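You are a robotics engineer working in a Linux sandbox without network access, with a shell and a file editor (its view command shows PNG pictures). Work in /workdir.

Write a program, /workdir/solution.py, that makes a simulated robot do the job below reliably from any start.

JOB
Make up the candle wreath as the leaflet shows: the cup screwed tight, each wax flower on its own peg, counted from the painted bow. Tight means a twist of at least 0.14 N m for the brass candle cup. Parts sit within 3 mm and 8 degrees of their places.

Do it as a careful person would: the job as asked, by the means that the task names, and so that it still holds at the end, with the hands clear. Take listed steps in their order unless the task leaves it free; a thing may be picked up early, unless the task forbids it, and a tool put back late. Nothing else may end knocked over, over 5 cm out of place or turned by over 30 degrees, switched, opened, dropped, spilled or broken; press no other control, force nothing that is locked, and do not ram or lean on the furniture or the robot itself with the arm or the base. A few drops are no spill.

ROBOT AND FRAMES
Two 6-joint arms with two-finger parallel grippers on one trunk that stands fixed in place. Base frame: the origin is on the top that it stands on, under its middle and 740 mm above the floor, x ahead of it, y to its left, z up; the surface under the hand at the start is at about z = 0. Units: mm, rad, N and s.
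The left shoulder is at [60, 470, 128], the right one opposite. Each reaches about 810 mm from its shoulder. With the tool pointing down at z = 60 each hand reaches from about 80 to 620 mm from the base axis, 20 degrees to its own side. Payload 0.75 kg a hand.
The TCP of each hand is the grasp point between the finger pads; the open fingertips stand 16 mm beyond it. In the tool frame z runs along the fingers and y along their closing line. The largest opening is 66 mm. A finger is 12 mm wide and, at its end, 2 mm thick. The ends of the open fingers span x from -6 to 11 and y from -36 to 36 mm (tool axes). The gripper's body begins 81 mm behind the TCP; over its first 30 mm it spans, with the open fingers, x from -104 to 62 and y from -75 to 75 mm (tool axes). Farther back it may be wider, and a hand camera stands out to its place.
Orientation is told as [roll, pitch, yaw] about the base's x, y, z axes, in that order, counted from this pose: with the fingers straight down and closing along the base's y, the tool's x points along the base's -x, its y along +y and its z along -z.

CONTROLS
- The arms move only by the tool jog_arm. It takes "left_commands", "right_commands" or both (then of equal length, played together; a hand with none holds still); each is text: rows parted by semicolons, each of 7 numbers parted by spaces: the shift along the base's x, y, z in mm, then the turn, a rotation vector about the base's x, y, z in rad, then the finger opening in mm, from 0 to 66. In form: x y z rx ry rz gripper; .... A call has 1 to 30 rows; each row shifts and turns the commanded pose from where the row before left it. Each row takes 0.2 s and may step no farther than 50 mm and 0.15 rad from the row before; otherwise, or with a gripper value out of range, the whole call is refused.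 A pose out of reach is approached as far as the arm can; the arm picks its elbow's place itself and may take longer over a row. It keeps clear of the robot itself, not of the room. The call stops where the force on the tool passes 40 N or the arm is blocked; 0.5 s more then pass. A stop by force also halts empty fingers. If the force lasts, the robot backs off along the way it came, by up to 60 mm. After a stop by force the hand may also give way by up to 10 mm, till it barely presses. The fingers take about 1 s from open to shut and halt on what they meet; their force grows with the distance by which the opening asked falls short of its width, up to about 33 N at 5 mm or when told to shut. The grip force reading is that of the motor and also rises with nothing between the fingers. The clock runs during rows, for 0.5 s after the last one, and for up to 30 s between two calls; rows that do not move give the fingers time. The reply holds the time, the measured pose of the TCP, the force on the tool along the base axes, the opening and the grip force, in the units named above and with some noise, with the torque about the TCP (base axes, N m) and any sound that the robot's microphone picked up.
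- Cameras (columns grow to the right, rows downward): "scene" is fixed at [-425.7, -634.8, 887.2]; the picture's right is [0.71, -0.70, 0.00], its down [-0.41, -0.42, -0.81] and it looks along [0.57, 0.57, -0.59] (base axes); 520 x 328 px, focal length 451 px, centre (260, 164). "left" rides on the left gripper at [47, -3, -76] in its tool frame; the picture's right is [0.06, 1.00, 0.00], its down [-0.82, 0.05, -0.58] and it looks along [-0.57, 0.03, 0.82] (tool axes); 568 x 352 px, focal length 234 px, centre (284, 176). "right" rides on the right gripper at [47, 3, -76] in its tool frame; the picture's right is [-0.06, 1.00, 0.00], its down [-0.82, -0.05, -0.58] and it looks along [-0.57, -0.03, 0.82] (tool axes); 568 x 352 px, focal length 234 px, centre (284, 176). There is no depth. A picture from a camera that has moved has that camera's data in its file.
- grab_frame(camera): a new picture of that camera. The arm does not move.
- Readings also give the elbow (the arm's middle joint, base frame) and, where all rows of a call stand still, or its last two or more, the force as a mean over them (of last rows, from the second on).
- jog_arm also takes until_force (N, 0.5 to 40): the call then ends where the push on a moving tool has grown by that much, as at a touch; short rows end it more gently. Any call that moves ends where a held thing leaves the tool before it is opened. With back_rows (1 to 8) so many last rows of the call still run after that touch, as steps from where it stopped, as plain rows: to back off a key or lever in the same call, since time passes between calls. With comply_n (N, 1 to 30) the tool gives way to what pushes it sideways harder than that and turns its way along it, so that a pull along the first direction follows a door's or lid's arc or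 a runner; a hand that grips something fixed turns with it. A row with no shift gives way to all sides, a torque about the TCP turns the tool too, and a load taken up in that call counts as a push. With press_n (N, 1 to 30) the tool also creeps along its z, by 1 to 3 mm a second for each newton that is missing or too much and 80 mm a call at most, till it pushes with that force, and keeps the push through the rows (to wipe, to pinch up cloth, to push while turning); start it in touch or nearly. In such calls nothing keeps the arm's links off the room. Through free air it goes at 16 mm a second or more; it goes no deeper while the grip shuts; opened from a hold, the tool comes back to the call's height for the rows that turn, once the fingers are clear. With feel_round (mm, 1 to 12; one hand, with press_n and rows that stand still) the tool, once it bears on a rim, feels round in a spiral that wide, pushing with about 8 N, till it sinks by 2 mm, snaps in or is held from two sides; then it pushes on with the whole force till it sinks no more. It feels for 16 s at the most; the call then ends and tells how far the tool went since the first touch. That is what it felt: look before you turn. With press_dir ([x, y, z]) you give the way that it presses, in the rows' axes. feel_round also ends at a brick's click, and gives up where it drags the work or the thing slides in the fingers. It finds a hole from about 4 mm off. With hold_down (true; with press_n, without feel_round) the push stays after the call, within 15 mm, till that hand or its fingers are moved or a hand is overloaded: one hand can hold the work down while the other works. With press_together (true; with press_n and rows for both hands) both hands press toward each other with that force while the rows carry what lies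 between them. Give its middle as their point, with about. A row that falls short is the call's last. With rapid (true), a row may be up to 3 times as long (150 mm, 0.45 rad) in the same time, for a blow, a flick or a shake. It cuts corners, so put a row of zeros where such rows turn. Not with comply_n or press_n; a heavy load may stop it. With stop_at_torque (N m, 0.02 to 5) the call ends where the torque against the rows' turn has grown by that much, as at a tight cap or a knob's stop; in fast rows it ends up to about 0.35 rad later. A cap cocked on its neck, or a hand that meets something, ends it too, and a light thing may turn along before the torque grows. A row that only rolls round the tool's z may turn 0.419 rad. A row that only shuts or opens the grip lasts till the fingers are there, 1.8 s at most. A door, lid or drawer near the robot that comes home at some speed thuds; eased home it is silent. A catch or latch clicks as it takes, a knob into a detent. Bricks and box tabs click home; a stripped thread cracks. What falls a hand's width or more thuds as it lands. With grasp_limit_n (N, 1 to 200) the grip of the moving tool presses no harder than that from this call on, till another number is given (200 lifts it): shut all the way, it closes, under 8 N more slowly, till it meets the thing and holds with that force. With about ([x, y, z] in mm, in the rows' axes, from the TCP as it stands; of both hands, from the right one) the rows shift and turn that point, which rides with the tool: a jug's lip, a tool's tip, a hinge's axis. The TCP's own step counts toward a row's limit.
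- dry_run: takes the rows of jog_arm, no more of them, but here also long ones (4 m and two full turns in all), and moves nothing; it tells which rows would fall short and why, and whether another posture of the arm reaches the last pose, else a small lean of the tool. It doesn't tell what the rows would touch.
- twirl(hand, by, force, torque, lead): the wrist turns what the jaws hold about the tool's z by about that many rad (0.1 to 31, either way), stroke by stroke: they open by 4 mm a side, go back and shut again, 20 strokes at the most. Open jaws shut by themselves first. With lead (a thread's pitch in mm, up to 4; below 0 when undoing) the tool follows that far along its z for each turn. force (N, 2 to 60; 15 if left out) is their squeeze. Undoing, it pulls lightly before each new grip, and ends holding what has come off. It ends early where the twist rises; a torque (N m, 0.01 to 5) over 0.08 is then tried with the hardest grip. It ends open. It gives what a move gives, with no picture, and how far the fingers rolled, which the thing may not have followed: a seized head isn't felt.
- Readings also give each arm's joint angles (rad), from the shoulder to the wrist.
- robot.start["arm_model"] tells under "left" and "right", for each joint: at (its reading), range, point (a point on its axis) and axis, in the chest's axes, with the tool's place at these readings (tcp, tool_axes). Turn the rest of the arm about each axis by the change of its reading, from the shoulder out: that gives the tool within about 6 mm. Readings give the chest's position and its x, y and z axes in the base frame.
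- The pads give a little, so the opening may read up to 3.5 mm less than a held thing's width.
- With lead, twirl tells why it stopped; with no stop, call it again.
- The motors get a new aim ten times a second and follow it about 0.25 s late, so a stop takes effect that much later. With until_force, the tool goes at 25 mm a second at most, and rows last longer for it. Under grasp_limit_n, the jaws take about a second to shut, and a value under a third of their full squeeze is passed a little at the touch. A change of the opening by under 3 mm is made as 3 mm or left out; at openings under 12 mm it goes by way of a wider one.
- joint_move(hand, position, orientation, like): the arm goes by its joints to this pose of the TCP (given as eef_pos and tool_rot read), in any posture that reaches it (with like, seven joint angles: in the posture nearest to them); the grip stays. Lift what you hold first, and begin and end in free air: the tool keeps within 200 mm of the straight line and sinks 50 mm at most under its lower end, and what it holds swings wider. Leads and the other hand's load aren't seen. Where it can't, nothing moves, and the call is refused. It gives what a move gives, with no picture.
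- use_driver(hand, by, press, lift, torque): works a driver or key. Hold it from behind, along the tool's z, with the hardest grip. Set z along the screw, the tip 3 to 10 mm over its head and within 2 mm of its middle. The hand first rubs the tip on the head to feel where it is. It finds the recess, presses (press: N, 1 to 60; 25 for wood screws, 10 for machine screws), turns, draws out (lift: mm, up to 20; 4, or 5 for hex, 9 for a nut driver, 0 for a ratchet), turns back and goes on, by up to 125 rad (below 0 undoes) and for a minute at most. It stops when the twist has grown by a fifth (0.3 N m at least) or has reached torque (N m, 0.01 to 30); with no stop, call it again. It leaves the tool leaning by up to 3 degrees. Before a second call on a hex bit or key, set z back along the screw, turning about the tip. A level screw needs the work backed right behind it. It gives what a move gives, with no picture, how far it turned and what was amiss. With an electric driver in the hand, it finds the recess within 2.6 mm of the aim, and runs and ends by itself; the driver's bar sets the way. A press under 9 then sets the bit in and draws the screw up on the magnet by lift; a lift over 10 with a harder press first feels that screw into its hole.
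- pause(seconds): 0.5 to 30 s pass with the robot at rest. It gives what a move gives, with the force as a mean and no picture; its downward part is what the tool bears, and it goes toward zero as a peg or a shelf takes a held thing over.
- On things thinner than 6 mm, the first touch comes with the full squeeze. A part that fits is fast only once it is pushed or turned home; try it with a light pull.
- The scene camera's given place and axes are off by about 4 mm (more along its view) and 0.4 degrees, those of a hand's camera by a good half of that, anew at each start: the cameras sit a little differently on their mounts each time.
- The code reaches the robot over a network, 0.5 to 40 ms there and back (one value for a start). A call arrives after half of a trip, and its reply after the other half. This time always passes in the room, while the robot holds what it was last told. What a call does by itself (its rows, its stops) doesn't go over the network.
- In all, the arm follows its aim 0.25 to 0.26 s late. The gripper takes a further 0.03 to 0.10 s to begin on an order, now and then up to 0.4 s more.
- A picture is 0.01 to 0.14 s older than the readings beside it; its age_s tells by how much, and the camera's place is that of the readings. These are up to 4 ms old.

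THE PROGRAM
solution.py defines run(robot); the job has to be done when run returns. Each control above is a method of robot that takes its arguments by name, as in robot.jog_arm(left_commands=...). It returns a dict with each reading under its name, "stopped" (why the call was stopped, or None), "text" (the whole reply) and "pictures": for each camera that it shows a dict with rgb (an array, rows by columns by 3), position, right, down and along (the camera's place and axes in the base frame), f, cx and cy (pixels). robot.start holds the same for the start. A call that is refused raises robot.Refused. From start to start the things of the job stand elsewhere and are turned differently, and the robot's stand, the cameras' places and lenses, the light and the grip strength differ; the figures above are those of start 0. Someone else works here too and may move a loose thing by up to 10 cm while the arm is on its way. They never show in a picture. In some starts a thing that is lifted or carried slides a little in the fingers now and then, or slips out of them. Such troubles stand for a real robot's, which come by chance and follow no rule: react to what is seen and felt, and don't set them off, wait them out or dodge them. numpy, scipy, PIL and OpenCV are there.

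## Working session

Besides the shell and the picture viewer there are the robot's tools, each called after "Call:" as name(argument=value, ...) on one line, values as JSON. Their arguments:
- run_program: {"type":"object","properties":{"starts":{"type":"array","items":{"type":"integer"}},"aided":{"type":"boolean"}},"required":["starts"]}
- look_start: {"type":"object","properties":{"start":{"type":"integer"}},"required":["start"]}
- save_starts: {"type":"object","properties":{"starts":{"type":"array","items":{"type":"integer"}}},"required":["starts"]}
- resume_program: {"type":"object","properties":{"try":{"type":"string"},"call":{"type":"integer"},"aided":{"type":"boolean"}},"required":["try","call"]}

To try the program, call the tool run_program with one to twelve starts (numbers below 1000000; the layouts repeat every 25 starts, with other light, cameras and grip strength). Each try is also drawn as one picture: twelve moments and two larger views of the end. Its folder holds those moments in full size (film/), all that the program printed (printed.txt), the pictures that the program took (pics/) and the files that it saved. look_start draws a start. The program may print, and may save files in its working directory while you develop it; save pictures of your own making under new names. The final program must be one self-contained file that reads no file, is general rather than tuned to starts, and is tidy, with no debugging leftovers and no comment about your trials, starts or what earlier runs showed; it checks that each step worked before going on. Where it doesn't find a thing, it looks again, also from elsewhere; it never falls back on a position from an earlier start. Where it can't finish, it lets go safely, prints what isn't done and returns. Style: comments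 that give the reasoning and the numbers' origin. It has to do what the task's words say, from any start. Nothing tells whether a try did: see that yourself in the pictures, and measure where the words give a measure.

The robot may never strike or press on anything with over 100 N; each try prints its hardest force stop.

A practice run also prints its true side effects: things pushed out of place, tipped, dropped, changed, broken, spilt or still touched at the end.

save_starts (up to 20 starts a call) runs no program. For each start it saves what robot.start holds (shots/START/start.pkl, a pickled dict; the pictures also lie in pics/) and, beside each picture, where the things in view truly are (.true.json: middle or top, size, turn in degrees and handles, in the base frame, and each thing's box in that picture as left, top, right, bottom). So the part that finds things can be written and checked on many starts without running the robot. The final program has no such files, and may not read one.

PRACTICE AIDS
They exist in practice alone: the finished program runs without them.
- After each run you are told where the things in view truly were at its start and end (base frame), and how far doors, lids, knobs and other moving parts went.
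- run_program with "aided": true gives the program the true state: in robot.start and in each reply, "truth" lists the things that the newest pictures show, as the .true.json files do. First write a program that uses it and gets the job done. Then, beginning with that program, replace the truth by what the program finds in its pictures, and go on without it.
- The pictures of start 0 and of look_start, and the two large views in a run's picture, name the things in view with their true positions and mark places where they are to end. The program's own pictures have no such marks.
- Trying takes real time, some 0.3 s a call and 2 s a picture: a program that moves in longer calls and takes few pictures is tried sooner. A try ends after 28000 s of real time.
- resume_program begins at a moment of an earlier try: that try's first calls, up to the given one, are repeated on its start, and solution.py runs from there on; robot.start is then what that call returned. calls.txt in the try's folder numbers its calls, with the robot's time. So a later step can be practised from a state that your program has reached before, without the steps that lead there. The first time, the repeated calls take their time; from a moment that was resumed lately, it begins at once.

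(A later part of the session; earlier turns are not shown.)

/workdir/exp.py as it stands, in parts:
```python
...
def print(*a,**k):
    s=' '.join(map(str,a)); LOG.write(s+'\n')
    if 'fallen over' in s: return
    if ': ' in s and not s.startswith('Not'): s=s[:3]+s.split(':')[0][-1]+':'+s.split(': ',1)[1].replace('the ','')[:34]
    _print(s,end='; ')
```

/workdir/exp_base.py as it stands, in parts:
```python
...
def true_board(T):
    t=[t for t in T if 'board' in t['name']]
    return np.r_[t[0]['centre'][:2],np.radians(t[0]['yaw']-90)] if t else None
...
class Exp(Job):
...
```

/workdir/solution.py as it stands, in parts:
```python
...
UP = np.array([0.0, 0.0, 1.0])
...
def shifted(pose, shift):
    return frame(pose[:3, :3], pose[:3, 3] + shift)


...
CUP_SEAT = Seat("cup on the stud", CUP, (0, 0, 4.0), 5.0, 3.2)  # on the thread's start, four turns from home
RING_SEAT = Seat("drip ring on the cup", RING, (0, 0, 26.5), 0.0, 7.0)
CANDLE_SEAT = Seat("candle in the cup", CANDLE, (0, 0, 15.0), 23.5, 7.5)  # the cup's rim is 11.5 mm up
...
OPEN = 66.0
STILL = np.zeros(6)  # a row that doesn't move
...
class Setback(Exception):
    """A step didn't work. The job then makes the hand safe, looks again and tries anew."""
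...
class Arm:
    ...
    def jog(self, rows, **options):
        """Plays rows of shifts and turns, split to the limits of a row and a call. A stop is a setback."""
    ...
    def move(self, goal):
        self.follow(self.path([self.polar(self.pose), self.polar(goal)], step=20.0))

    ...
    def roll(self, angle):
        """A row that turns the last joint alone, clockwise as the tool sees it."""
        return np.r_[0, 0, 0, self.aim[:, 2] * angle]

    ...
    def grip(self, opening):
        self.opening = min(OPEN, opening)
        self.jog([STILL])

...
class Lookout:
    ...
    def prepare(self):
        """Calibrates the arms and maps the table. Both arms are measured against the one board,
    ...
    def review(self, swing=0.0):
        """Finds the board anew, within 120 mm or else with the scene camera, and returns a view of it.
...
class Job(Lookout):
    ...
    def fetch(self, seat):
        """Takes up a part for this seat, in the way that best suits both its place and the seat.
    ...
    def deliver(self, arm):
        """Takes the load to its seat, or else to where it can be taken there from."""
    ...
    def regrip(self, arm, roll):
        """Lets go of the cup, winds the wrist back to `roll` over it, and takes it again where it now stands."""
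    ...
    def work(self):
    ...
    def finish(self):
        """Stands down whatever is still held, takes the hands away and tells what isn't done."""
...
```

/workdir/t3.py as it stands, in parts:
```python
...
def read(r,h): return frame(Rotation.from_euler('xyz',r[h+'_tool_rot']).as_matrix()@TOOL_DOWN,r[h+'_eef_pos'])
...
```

View /workdir/runs/058_start805/film.png

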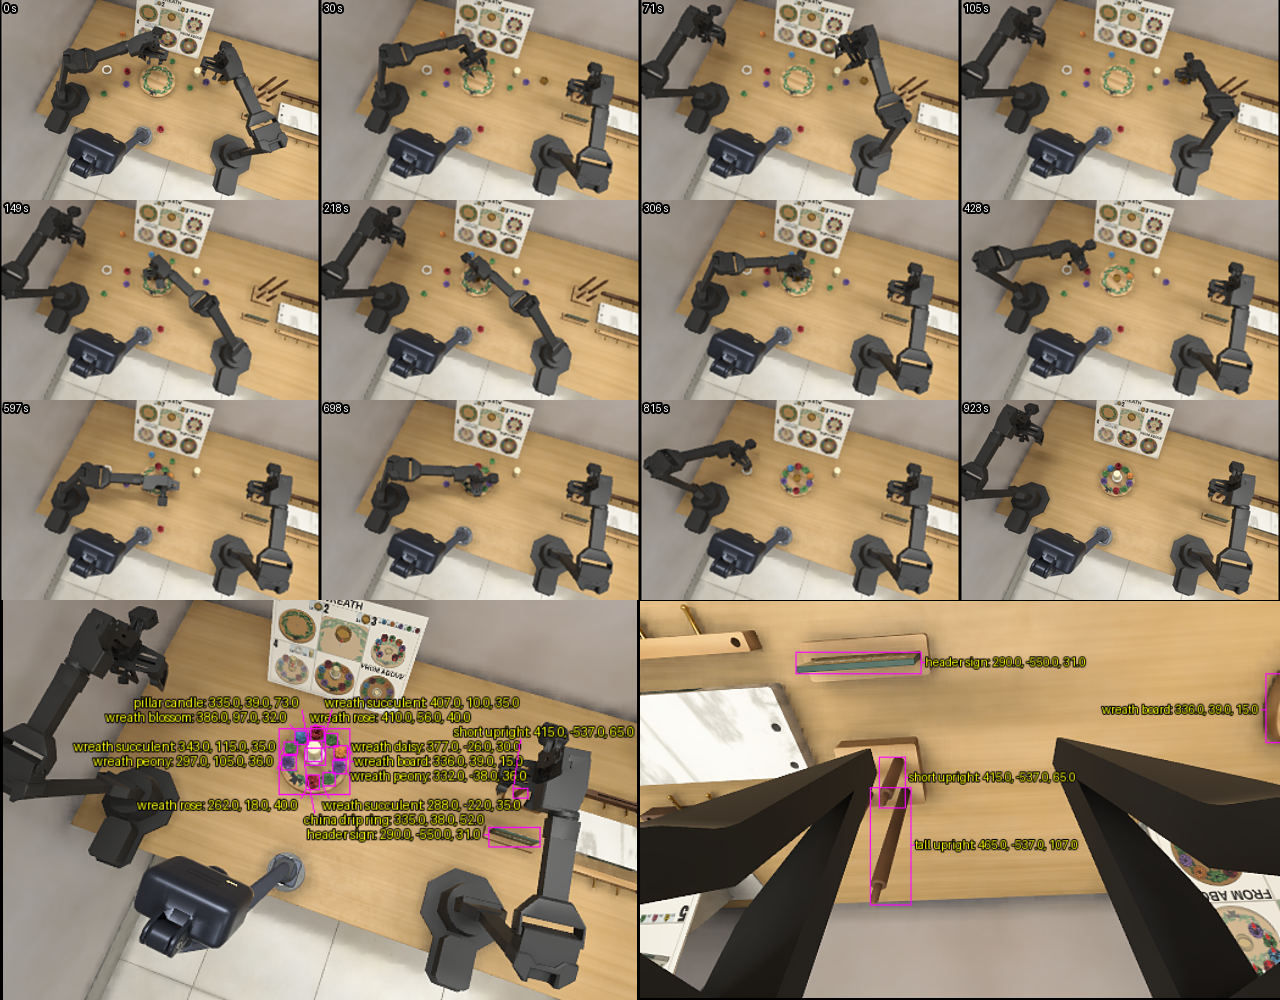

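```bash
cd /workdir; cat > exp_drop2.py <<'E'

STATE={'dropped':False}
class Out(Exception): pass
def sight_seat(x,arm,seat,rise):
    r=Job.sight_seat(x,arm,seat,rise)
    if seat is x.victim and not STATE['dropped']:
        STATE['dropped']=True; print('DROP',seat.kind.name,'at call',x.robot.n)
        arm.grip(OPEN); arm.jog([STILL]*5); arm.opening=0; arm.jog([STILL]); raise Setback('slipped out')
    return r
Exp.sight_seat=sight_seat
def look(x,arm,_l=Exp.look):
    if x.robot.n>1040: raise Out()
    return _l(x,arm)
Exp.look=look
def experiment(x):
    b=true_board(x.robot.truth); x.victim=RING_SEAT if round(b[0])%3==0 else CANDLE_SEAT
    if round(b[0])==354:
        x.prepare(); x.fetch(CUP_SEAT); arm=next(a for a in x.arms if a.load); x.deliver(arm)
        x.regrip(arm,-1.0); arm.move(shifted(arm.pose,UP*3)); arm.jog([arm.roll(0.06)]*16); arm.grip(OPEN); x.review(); x.finish(); return
    try: x.work()
    except Out: print('out of calls')
    x.finish()
E
cat src/*.py exp_base.py exp_drop2.py > solution.py; python3 -c "import ast;ast.parse(open('solution.py').read())"
```

```text
(no output)
```

Call:
run_program(starts=[0,5,6,7,9,13,1,4], aided=true)

```text
start 0: the program ran to its end; ended at 337 s after 191 calls; force stops 0; side effects: none; picture: runs/059_start0/film.png
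truly, at the start (base frame, mm): wreath board middle [354.0, 106.0, 15.0], turned -179.0 degrees; wreath rose middle [205.0, 11.0, 20.0], turned -162.0 degrees; wreath succulent middle [291.0, -203.0, 15.0], turned 44.0 degrees; wreath peony middle [296.0, -44.0, 16.0], turned 154.0 degrees; wreath daisy middle [210.0, 518.0, 10.0], turned -37.0 degrees; wreath succulent middle [418.0, 292.0, 15.0], turned 100.0 degrees; wreath rose middle [332.0, -272.0, 20.0], turned -70.0 degrees; wreath blossom middle [358.0, 291.0, 12.0], turned 71.0 degrees; wreath succulent middle [188.0, -96.0, 15.0], turned -13.0 degrees; wreath peony middle [358.0, 421.0, 16.0], turned 23.0 degrees; pillar candle middle [379.0, -194.0, 39.0], turned 146.0 degrees; china drip ring middle [532.0, 320.0, 6.0], turned -78.0 degrees; brass candle cup middle [174.0, 176.0, 13.0], turned -23.0 degrees; candle wreath leaflet middle [579.0, 53.0, 133.0], turned -91.0 degrees
truly, at the end (base frame, mm): wreath board middle [356.0, 107.0, 15.0], turned 149.0 degrees; wreath rose middle [205.0, 11.0, 20.0], turned -162.0 degrees; wreath succulent middle [291.0, -203.0, 15.0], turned 44.0 degrees; wreath peony middle [296.0, -44.0, 16.0], turned 154.0 degrees; wreath daisy middle [210.0, 518.0, 10.0], turned -37.0 degrees; wreath succulent middle [418.0, 292.0, 15.0], turned 100.0 degrees; wreath rose middle [332.0, -272.0, 20.0], turned -70.0 degrees; wreath blossom middle [358.0, 291.0, 12.0], turned 71.0 degrees; wreath succulent middle [188.0, -96.0, 15.0], turned -13.0 degrees; wreath peony middle [358.0, 421.0, 16.0], turned 23.0 degrees; pillar candle middle [379.0, -194.0, 39.0], turned 146.0 degrees; china drip ring middle [532.0, 320.0, 6.0], turned -78.0 degrees; brass candle cup middle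 [356.0, 107.0, 33.0], turned 114.0 degrees; tall upright middle [415.0, -487.0, 107.0], turned -90.0 degrees; short upright middle [365.0, -487.0, 65.0], turned -90.0 degrees; tall upright middle [415.0, -543.0, 107.0], turned -90.0 degrees
Not done: rose on peg 1; succulent on peg 2; peony on peg 3; daisy on peg 4; succulent on peg 5; rose on peg 6; blossom on peg 7; succulent on peg 8; peony on peg 9; drip ring on the cup; candle in the cup

start 5: the program ran to its end; ended at 1024 s after 739 calls; force stops 0; side effects: none; picture: runs/059_start5/film.png
truly, at the start (base frame, mm): wreath board middle [333.0, 35.0, 15.0], turned -93.0 degrees; wreath rose middle [329.0, 224.0, 20.0], turned -42.0 degrees; wreath succulent middle [484.0, -8.0, 15.0], turned -100.0 degrees; wreath peony middle [417.0, -238.0, 16.0], turned 5.0 degrees; wreath daisy middle [566.0, 352.0, 10.0], turned -66.0 degrees; wreath succulent middle [156.0, 301.0, 15.0], turned 11.0 degrees; wreath rose middle [66.0, -75.0, 20.0], turned 163.0 degrees; wreath blossom middle [485.0, 126.0, 12.0], turned -50.0 degrees; wreath succulent middle [353.0, -158.0, 15.0], turned 15.0 degrees; wreath peony middle [253.0, 201.0, 16.0], turned -169.0 degrees; pillar candle middle [444.0, -167.0, 39.0], turned 9.0 degrees; china drip ring middle [302.0, 346.0, 6.0], turned 81.0 degrees; brass candle cup middle [456.0, -334.0, 13.0], turned -51.0 degrees; candle wreath leaflet middle [647.0, 61.0, 133.0], turned -90.0 degrees; tall upright middle [465.0, -537.0, 107.0], turned -90.0 degrees; short upright middle [415.0, -537.0, 65.0], turned -90.0 degrees
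truly, at the end (base frame, mm): wreath board middle [332.0, 35.0, 15.0], turned -100.0 degrees; wreath rose middle [402.0, 69.0, 40.0], turned -118.0 degrees; wreath succulent middle [323.0, 112.0, 35.0], turned -82.0 degrees; wreath peony middle [344.0, -41.0, 36.0], turned -30.0 degrees; wreath daisy middle [386.0, -20.0, 30.0], turned -35.0 degrees; wreath succulent middle [408.0, 22.0, 35.0], turned 132.0 degrees; wreath rose middle [264.0, -1.0, 40.0], turned 142.0 degrees; wreath blossom middle [370.0, 102.0, 32.0], turned -153.0 degrees; wreath succulent middle [298.0, -34.0, 35.0], turned 122.0 degrees; wreath peony middle [281.0, 92.0, 36.0], turned -123.0 degrees; pillar candle middle [332.0, 35.0, 73.0], turned -59.0 degrees; china drip ring middle [333.0, 36.0, 52.0], turned 115.0 degrees; brass candle cup middle [332.0, 35.0, 33.0], turned 134.0 degrees; tall upright middle [465.0, -537.0, 107.0], turned -90.0 degrees; short upright middle [415.0, -537.0, 65.0], turned -90.0 degrees; header sign middle [290.0, -550.0, 31.0], turned -90.0 degrees
DROP drip ring at call 561
drip ring on the cup: slipped out
drip ring on the cup: the drip ring has fallen over
The wreath is made up.

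start 6: the program ran to its end; ended at 1428 s after 879 calls; force stops 1, the hardest at 40 N; side effects: none; picture: runs/059_start6/film.png
truly, at the start (base frame, mm): wreath board middle [277.0, -28.0, 15.0], turned 79.0 degrees; wreath rose middle [40.0, 136.0, 20.0], turned -56.0 degrees; wreath succulent middle [286.0, -397.0, 15.0], turned -113.0 degrees; wreath peony middle [41.0, -255.0, 16.0], turned 158.0 degrees; wreath daisy middle [226.0, 310.0, 10.0], turned -94.0 degrees; wreath succulent middle [135.0, 280.0, 15.0], turned -66.0 degrees; wreath rose middle [444.0, -70.0, 20.0], turned -71.0 degrees; wreath blossom middle [214.0, 206.0, 12.0], turned 116.0 degrees; wreath succulent middle [439.0, -207.0, 15.0], turned -112.0 degrees; wreath peony middle [435.0, 344.0, 16.0], turned -122.0 degrees; pillar candle middle [336.0, -255.0, 39.0], turned -165.0 degrees; china drip ring middle [344.0, 212.0, 6.0], turned 85.0 degrees; brass candle cup middle [127.0, -224.0, 13.0], turned -170.0 degrees; candle wreath leaflet middle [590.0, -33.0, 133.0], turned -91.0 degrees; tall upright middle [415.0, -587.0, 107.0], turned -90.0 degrees; short upright middle [365.0, -587.0, 65.0], turned -90.0 degrees
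truly, at the end (base frame, mm): wreath board middle [279.0, -27.0, 15.0], turned 79.0 degrees; wreath rose middle [348.0, 7.0, 40.0], turned 59.0 degrees; wreath succulent middle [315.0, 40.0, 35.0], turned 167.0 degrees; wreath peony middle [329.0, -86.0, 36.0], turned 117.0 degrees; wreath daisy middle [226.0, 28.0, 30.0], turned -148.0 degrees; wreath succulent middle [286.0, -104.0, 35.0], turned -108.0 degrees; wreath rose middle [209.0, -59.0, 40.0], turned -134.0 degrees; wreath blossom middle [240.0, -94.0, 32.0], turned -49.0 degrees; wreath succulent middle [203.0, -13.0, 35.0], turned -86.0 degrees; wreath peony middle [268.0, 49.0, 36.0], turned -100.0 degrees; pillar candle middle [303.0, 87.0, 34.0], turned 134.0 degrees; china drip ring middle [279.0, -27.0, 52.0], turned 60.0 degrees; brass candle cup middle [279.0, -27.0, 33.0], turned -55.0 degrees; tall upright middle [415.0, -587.0, 107.0], turned -90.0 degrees; short upright middle [365.0, -587.0, 65.0], turned -90.0 degrees; tall upright middle [415.0, -643.0, 107.0], turned -90.0 degrees
DROP candle at call 695
candle in the cup: slipped out
candle in the cup: the candle has fallen over
candle in the cup: stopped in row 1 (left hand): the force on the tool passed its limit at 40 N (the readings are from after the stop); the commanded pose is now the measured one
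candle in the cup: the candle isn't where it was
candle in the cup: the candle isn't where it was
candle in the cup: the candle isn't where it was
candle in the cup: the candle isn't where it was
candle in the cup: the candle isn't where it was
candle in the cup: the candle isn't where it was
candle in the cup: the candle isn't where it was
candle in the cup: the candle isn't where it was
candle in the cup: the candle has fallen over
candle in the cup: the fingers met something on their way down to the candle
Not done: candle in the cup

start 7: the program ran to its end; ended at 1690 s after 1052 calls; force stops 0; side effects: wreath flower0 is still touched; picture: runs/059_start7/film.png
truly, at the start (base frame, mm): wreath board middle [308.0, 8.0, 15.0], turned -88.0 degrees; wreath rose middle [147.0, 35.0, 20.0], turned -126.0 degrees; wreath succulent middle [348.0, -237.0, 15.0], turned 86.0 degrees; wreath peony middle [247.0, -161.0, 16.0], turned 34.0 degrees; wreath daisy middle [235.0, 215.0, 10.0], turned -41.0 degrees; wreath succulent middle [352.0, 160.0, 15.0], turned 49.0 degrees; wreath rose middle [77.0, -158.0, 20.0], turned 20.0 degrees; wreath blossom middle [107.0, 115.0, 12.0], turned -2.0 degrees; wreath succulent middle [208.0, -268.0, 15.0], turned 149.0 degrees; wreath peony middle [127.0, 310.0, 16.0], turned -68.0 degrees; pillar candle middle [464.0, 51.0, 39.0], turned -28.0 degrees; china drip ring middle [510.0, 382.0, 6.0], turned 122.0 degrees; brass candle cup middle [464.0, -291.0, 13.0], turned -164.0 degrees; candle wreath leaflet middle [607.0, -40.0, 133.0], turned -89.0 degrees; tall upright middle [415.0, -587.0, 107.0], turned -90.0 degrees; short upright middle [365.0, -587.0, 65.0], turned -90.0 degrees
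truly, at the end (base frame, mm): wreath board middle [312.0, 9.0, 15.0], turned -88.0 degrees; wreath rose middle [98.0, 52.0, 107.0], turned 68.0 degrees; wreath succulent middle [292.0, -66.0, 35.0], turned 31.0 degrees; wreath peony middle [339.0, -63.0, 36.0], turned 31.0 degrees; wreath daisy middle [376.0, -34.0, 30.0], turned 105.0 degrees; wreath succulent middle [102.0, -53.0, 15.0], turned -77.0 degrees; wreath rose middle [253.0, -40.0, 40.0], turned -1.0 degrees; wreath blossom middle [334.0, 82.0, 32.0], turned 24.0 degrees; wreath succulent middle [287.0, 82.0, 35.0], turned 168.0 degrees; wreath peony middle [249.0, 54.0, 36.0], turned -5.0 degrees; pillar candle middle [396.0, 32.0, 39.0], turned -77.0 degrees; china drip ring middle [398.0, 225.0, 6.0], turned -112.0 degrees; brass candle cup middle [312.0, 9.0, 33.0], turned 23.0 degrees; tall upright middle [415.0, -587.0, 107.0], turned -90.0 degrees; short upright middle [365.0, -587.0, 65.0], turned -90.0 degrees; header sign middle [240.0, -600.0, 31.0], turned -90.0 degrees
DROP candle at call 644
candle in the cup: slipped out
candle in the cup: not on its seat: succulent on peg 5
succulent on peg 5: no hand can take the succulent to its seat
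succulent on peg 5: there is no room to set the succulent down
succulent on peg 5: not on its seat: drip ring on the cup
succulent on peg 5: not on its seat: rose on peg 6
drip ring on the cup: the drip ring has fallen over
drip ring on the cup: the drip ring has fallen over
drip ring on the cup: the fingers met something on their way down to the drip ring
candle in the cup: the candle isn't where it was
drip ring on the cup: the drip ring has fallen over
drip ring on the cup: the fingers met something on their way down to the drip ring
candle in the cup: the candle isn't where it was
rose on peg 6: the rose has fallen over
candle in the cup: the candle isn't where it was
rose on peg 6: no hand can take the rose to its seat
drip ring on the cup: the drip ring isn't where it was
candle in the cup: the candle isn't where it was
rose on peg 6: no hand can take the rose to its seat
drip ring on the cup: the drip ring isn't where it was
out of calls
Traceback (most recent call last):
  File "solution.py", line 1990, in run
    try: experiment(x)
         ~~~~~~~~~~^^^
  File "solution.py", line 2031, in experiment
    x.finish()
    ~~~~~~~~^^
  File "solution.py", line 1907, in finish
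    self.put_aside(arm, (arm, arm.load.planned))
    ~~~~~~~~~~~~~~^^^^^^^^^^^^^^^^^^^^^^^^^^^^^^
  File "solution.py", line 1735, in put_aside
    view, yaw = self.bring(arm, part.foot, part, self.room.cruise)
                ~~~~~~~~~~^^^^^^^^^^^^^^^^^^^^^^^^^^^^^^^^^^^^^^^^
  File "solution.py", line 1650, in bring
    return self.look(arm), yaw
           ~~~~~~~~~^^^^^
  File "solution.py", line 2021, in look
    if x.robot.n>1040: raise Out()
                       ^^^^^^^^^^^
<run_path>.Out

start 9: the program ran to its end; ended at 1065 s after 716 calls; force stops 0; side effects: none; picture: runs/059_start9/film.png
truly, at the start (base frame, mm): wreath board middle [351.0, 56.0, 15.0], turned -148.0 degrees; wreath rose middle [407.0, 261.0, 20.0], turned 60.0 degrees; wreath succulent middle [316.0, -171.0, 15.0], turned -105.0 degrees; wreath peony middle [413.0, -211.0, 16.0], turned -172.0 degrees; wreath daisy middle [499.0, 357.0, 10.0], turned 11.0 degrees; wreath succulent middle [266.0, 285.0, 15.0], turned 170.0 degrees; wreath rose middle [237.0, -202.0, 20.0], turned -28.0 degrees; wreath blossom middle [507.0, 253.0, 12.0], turned 23.0 degrees; wreath succulent middle [151.0, -132.0, 15.0], turned 126.0 degrees; pillar candle middle [527.0, -237.0, 39.0], turned 56.0 degrees; china drip ring middle [418.0, 468.0, 6.0], turned -91.0 degrees; brass candle cup middle [161.0, -22.0, 13.0], turned -73.0 degrees; candle wreath leaflet middle [658.0, 48.0, 133.0], turned -92.0 degrees
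truly, at the end (base frame, mm): wreath board middle [352.0, 55.0, 15.0], turned -148.0 degrees; wreath rose middle [423.0, 25.0, 40.0], turned -103.0 degrees; wreath succulent middle [393.0, -11.0, 35.0], turned 49.0 degrees; wreath peony middle [303.0, -4.0, 36.0], turned 159.0 degrees; wreath daisy middle [347.0, -22.0, 30.0], turned -166.0 degrees; wreath succulent middle [404.0, 112.0, 35.0], turned 166.0 degrees; wreath rose middle [280.0, 82.0, 40.0], turned 23.0 degrees; wreath blossom middle [428.0, 72.0, 32.0], turned -15.0 degrees; wreath succulent middle [278.0, 35.0, 35.0], turned 21.0 degrees; wreath peony middle [361.0, 131.0, 36.0], turned 24.0 degrees; pillar candle middle [353.0, 55.0, 73.0], turned 154.0 degrees; china drip ring middle [353.0, 54.0, 52.0], turned -81.0 degrees; brass candle cup middle [352.0, 55.0, 33.0], turned 95.0 degrees; tall upright middle [465.0, -537.0, 107.0], turned -90.0 degrees; short upright middle [415.0, -537.0, 65.0], turned -90.0 degrees; header sign middle [290.0, -550.0, 31.0], turned -90.0 degrees
DROP drip ring at call 571
drip ring on the cup: slipped out
drip ring on the cup: the drip ring has fallen over
The wreath is made up.

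start 13: the program ran to its end; ended at 1087 s after 724 calls; force stops 0; side effects: none; picture: runs/059_start13/film.png
truly, at the start (base frame, mm): wreath board middle [357.0, 23.0, 15.0], turned -9.0 degrees; wreath rose middle [273.0, 348.0, 20.0], turned -110.0 degrees; wreath succulent middle [146.0, -12.0, 15.0], turned 40.0 degrees; wreath peony middle [472.0, -335.0, 16.0], turned -78.0 degrees; wreath daisy middle [186.0, 133.0, 10.0], turned 157.0 degrees; wreath succulent middle [305.0, 269.0, 15.0], turned -104.0 degrees; wreath rose middle [376.0, -264.0, 20.0], turned -94.0 degrees; wreath blossom middle [439.0, 258.0, 12.0], turned -150.0 degrees; wreath succulent middle [158.0, -185.0, 15.0], turned -2.0 degrees; wreath peony middle [373.0, 364.0, 16.0], turned 111.0 degrees; pillar candle middle [274.0, -310.0, 39.0], turned -25.0 degrees; china drip ring middle [136.0, 263.0, 6.0], turned -51.0 degrees; brass candle cup middle [217.0, -150.0, 13.0], turned 94.0 degrees; candle wreath leaflet middle [601.0, 2.0, 133.0], turned -89.0 degrees; tall upright middle [415.0, -587.0, 107.0], turned -90.0 degrees
truly, at the end (base frame, mm): wreath board middle [357.0, 25.0, 15.0], turned -19.0 degrees; wreath rose middle [336.0, 99.0, 40.0], turned -117.0 degrees; wreath succulent middle [420.0, -20.0, 35.0], turned -133.0 degrees; wreath peony middle [292.0, -16.0, 36.0], turned -33.0 degrees; wreath daisy middle [421.0, 69.0, 30.0], turned -96.0 degrees; wreath succulent middle [383.0, 98.0, 35.0], turned -114.0 degrees; wreath rose middle [382.0, -48.0, 40.0], turned -126.0 degrees; wreath blossom middle [297.0, 73.0, 32.0], turned 106.0 degrees; wreath succulent middle [280.0, 30.0, 35.0], turned -123.0 degrees; wreath peony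 middle [434.0, 24.0, 36.0], turned 81.0 degrees; pillar candle middle [357.0, 26.0, 73.0], turned -150.0 degrees; china drip ring middle [357.0, 25.0, 52.0], turned -26.0 degrees; brass candle cup middle [357.0, 25.0, 33.0], turned -126.0 degrees; tall upright middle [415.0, -587.0, 107.0], turned -90.0 degrees; short upright middle [365.0, -587.0, 65.0], turned -90.0 degrees; tall upright middle [415.0, -643.0, 107.0], turned -90.0 degrees
peony on peg 3: the peony isn't where it was
DROP drip ring at call 587
drip ring on the cup: slipped out
drip ring on the cup: the drip ring has fallen over
drip ring on the cup: stopped in row 12 (right hand): the held thing left the tool; the commanded pose is now the measured one
The wreath is made up.

start 1: the program ran to its end; ended at 1307 s after 882 calls; force stops 0; side effects: none; picture: runs/059_start1/film.png
truly, at the start (base frame, mm): wreath board middle [272.0, 52.0, 15.0], turned -98.0 degrees; wreath rose middle [320.0, 316.0, 20.0], turned 145.0 degrees; wreath succulent middle [34.0, -188.0, 15.0], turned -150.0 degrees; wreath peony middle [345.0, -358.0, 16.0], turned 94.0 degrees; wreath daisy middle [356.0, 226.0, 10.0], turned 39.0 degrees; wreath succulent middle [277.0, 414.0, 15.0], turned -156.0 degrees; wreath rose middle [260.0, -200.0, 20.0], turned 79.0 degrees; wreath blossom middle [72.0, 148.0, 12.0], turned -50.0 degrees; wreath succulent middle [114.0, 83.0, 15.0], turned 107.0 degrees; wreath peony middle [236.0, 253.0, 16.0], turned 69.0 degrees; pillar candle middle [167.0, -126.0, 39.0], turned -8.0 degrees; china drip ring middle [422.0, 435.0, 6.0], turned 177.0 degrees; brass candle cup middle [343.0, -131.0, 13.0], turned 13.0 degrees; candle wreath leaflet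 middle [529.0, 135.0, 133.0], turned -97.0 degrees; tall upright middle [365.0, -537.0, 107.0], turned -90.0 degrees; short upright middle [315.0, -537.0, 65.0], turned -90.0 degrees
truly, at the end (base frame, mm): wreath board middle [273.0, 55.0, 15.0], turned -99.0 degrees; wreath rose middle [206.0, 17.0, 40.0], turned 113.0 degrees; wreath succulent middle [240.0, -15.0, 35.0], turned 140.0 degrees; wreath peony middle [287.0, -21.0, 36.0], turned 138.0 degrees; wreath daisy middle [328.0, 1.0, 30.0], turned 18.0 degrees; wreath succulent middle [263.0, 131.0, 35.0], turned 171.0 degrees; wreath rose middle [342.0, 90.0, 40.0], turned 135.0 degrees; wreath blossom middle [310.0, 123.0, 32.0], turned -18.0 degrees; wreath succulent middle [350.0, 43.0, 35.0], turned 86.0 degrees; wreath peony middle [221.0, 111.0, 36.0], turned 112.0 degrees; pillar candle middle [273.0, 55.0, 73.0], turned -141.0 degrees; china drip ring middle [274.0, 55.0, 52.0], turned 120.0 degrees; tall upright middle [365.0, -537.0, 107.0], turned -90.0 degrees; short upright middle [315.0, -537.0, 65.0], turned -90.0 degrees; tall upright middle [365.0, -593.0, 107.0], turned -90.0 degrees; short upright middle [315.0, -593.0, 65.0], turned -90.0 degrees
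rose on peg 6: the rose isn't where it was
DROP candle at call 709
candle in the cup: slipped out
candle in the cup: the candle has fallen over
candle in the cup: the fingers met something on their way down to the candle
candle in the cup: the candle has fallen over
candle in the cup: the candle has fallen over
The wreath is made up.

start 4: the program ran to its end; ended at 1696 s after 1008 calls; force stops 0; side effects: none; picture: runs/059_start4/film.png
truly, at the start (base frame, mm): wreath board middle [175.0, 37.0, 15.0], turned -85.0 degrees; wreath rose middle [357.0, 421.0, 20.0], turned -21.0 degrees; wreath succulent middle [148.0, -192.0, 15.0], turned 169.0 degrees; wreath peony middle [372.0, -46.0, 16.0], turned 119.0 degrees; wreath daisy middle [127.0, 323.0, 10.0], turned 46.0 degrees; wreath succulent middle [253.0, 381.0, 15.0], turned 156.0 degrees; wreath rose middle [341.0, -216.0, 20.0], turned -22.0 degrees; wreath blossom middle [381.0, 210.0, 12.0], turned -34.0 degrees; wreath succulent middle [95.0, -121.0, 15.0], turned 71.0 degrees; wreath peony middle [99.0, 231.0, 16.0], turned 57.0 degrees; pillar candle middle [408.0, -267.0, 39.0], turned 65.0 degrees; china drip ring middle [236.0, 253.0, 6.0], turned 91.0 degrees; brass candle cup middle [425.0, -174.0, 13.0], turned 165.0 degrees; candle wreath leaflet middle [531.0, 133.0, 133.0], turned -87.0 degrees; tall upright middle [365.0, -537.0, 107.0], turned -90.0 degrees; short upright middle [315.0, -537.0, 65.0], turned -90.0 degrees
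truly, at the end (base frame, mm): wreath board middle [176.0, 39.0, 15.0], turned -85.0 degrees; wreath rose middle [121.0, -14.0, 40.0], turned -95.0 degrees; wreath succulent middle [148.0, 110.0, 35.0], turned -178.0 degrees; wreath peony middle [208.0, -32.0, 36.0], turned 79.0 degrees; wreath daisy middle [242.0, 0.0, 30.0], turned 128.0 degrees; wreath succulent middle [254.0, 45.0, 35.0], turned 35.0 degrees; wreath rose middle [236.0, 88.0, 40.0], turned 62.0 degrees; wreath blossom middle [195.0, 113.0, 32.0], turned -28.0 degrees; wreath succulent middle [161.0, -37.0, 35.0], turned 155.0 degrees; wreath peony middle [112.0, 80.0, 36.0], turned 52.0 degrees; pillar candle middle [261.0, 196.0, 19.0], turned -91.0 degrees; china drip ring middle [178.0, 38.0, 52.0], turned 67.0 degrees; brass candle cup middle [176.0, 39.0, 33.0], turned 15.0 degrees; tall upright middle [365.0, -537.0, 107.0], turned -90.0 degrees; short upright middle [315.0, -537.0, 65.0], turned -90.0 degrees; tall upright middle [365.0, -593.0, 107.0], turned -90.0 degrees
DROP candle at call 688
candle in the cup: slipped out
candle in the cup: the candle isn't where it was
candle in the cup: not on its seat: drip ring on the cup
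drip ring on the cup: the drip ring isn't where it was
drip ring on the cup: the drip ring isn't where it was
drip ring on the cup: the drip ring isn't where it was
drip ring on the cup: the drip ring isn't where it was
candle in the cup: the candle isn't where it was
drip ring on the cup: the drip ring has fallen over
drip ring on the cup: the fingers met something on their way down to the drip ring
candle in the cup: the candle isn't where it was
candle in the cup: the candle isn't where it was
drip ring on the cup: the drip ring has fallen over
drip ring on the cup: the fingers met something on their way down to the drip ring
candle in the cup: the candle isn't where it was
candle in the cup: the candle isn't where it was
drip ring on the cup: the drip ring has fallen over
drip ring on the cup: the fingers met something on their way down to the drip ring
candle in the cup: the candle isn't where it was
candle in the cup: the candle isn't where it was
drip ring on the cup: the drip ring has fallen over
drip ring on the cup: the fingers met something on their way down to the drip ring
candle in the cup: the candle isn't where it was
Not done: drip ring on the cup; candle in the cup
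```

```bash
cd /workdir; cp old/final_d.py solution.py
```

```text
(no output)
```

```bash
cd /workdir && cmp solution.py old/final_d.py && echo same && cat src/*.py | cmp - solution.py && echo same_src && python3 -m py_compile solution.py && wc solution.py && grep -n -i -E "open\(|pickle|truth|start [0-9]|trial|run 0|debug|imwrite|\.save" solution.py | head -30
```

```text
same
same_src
  1921  13458 101887 solution.py
```

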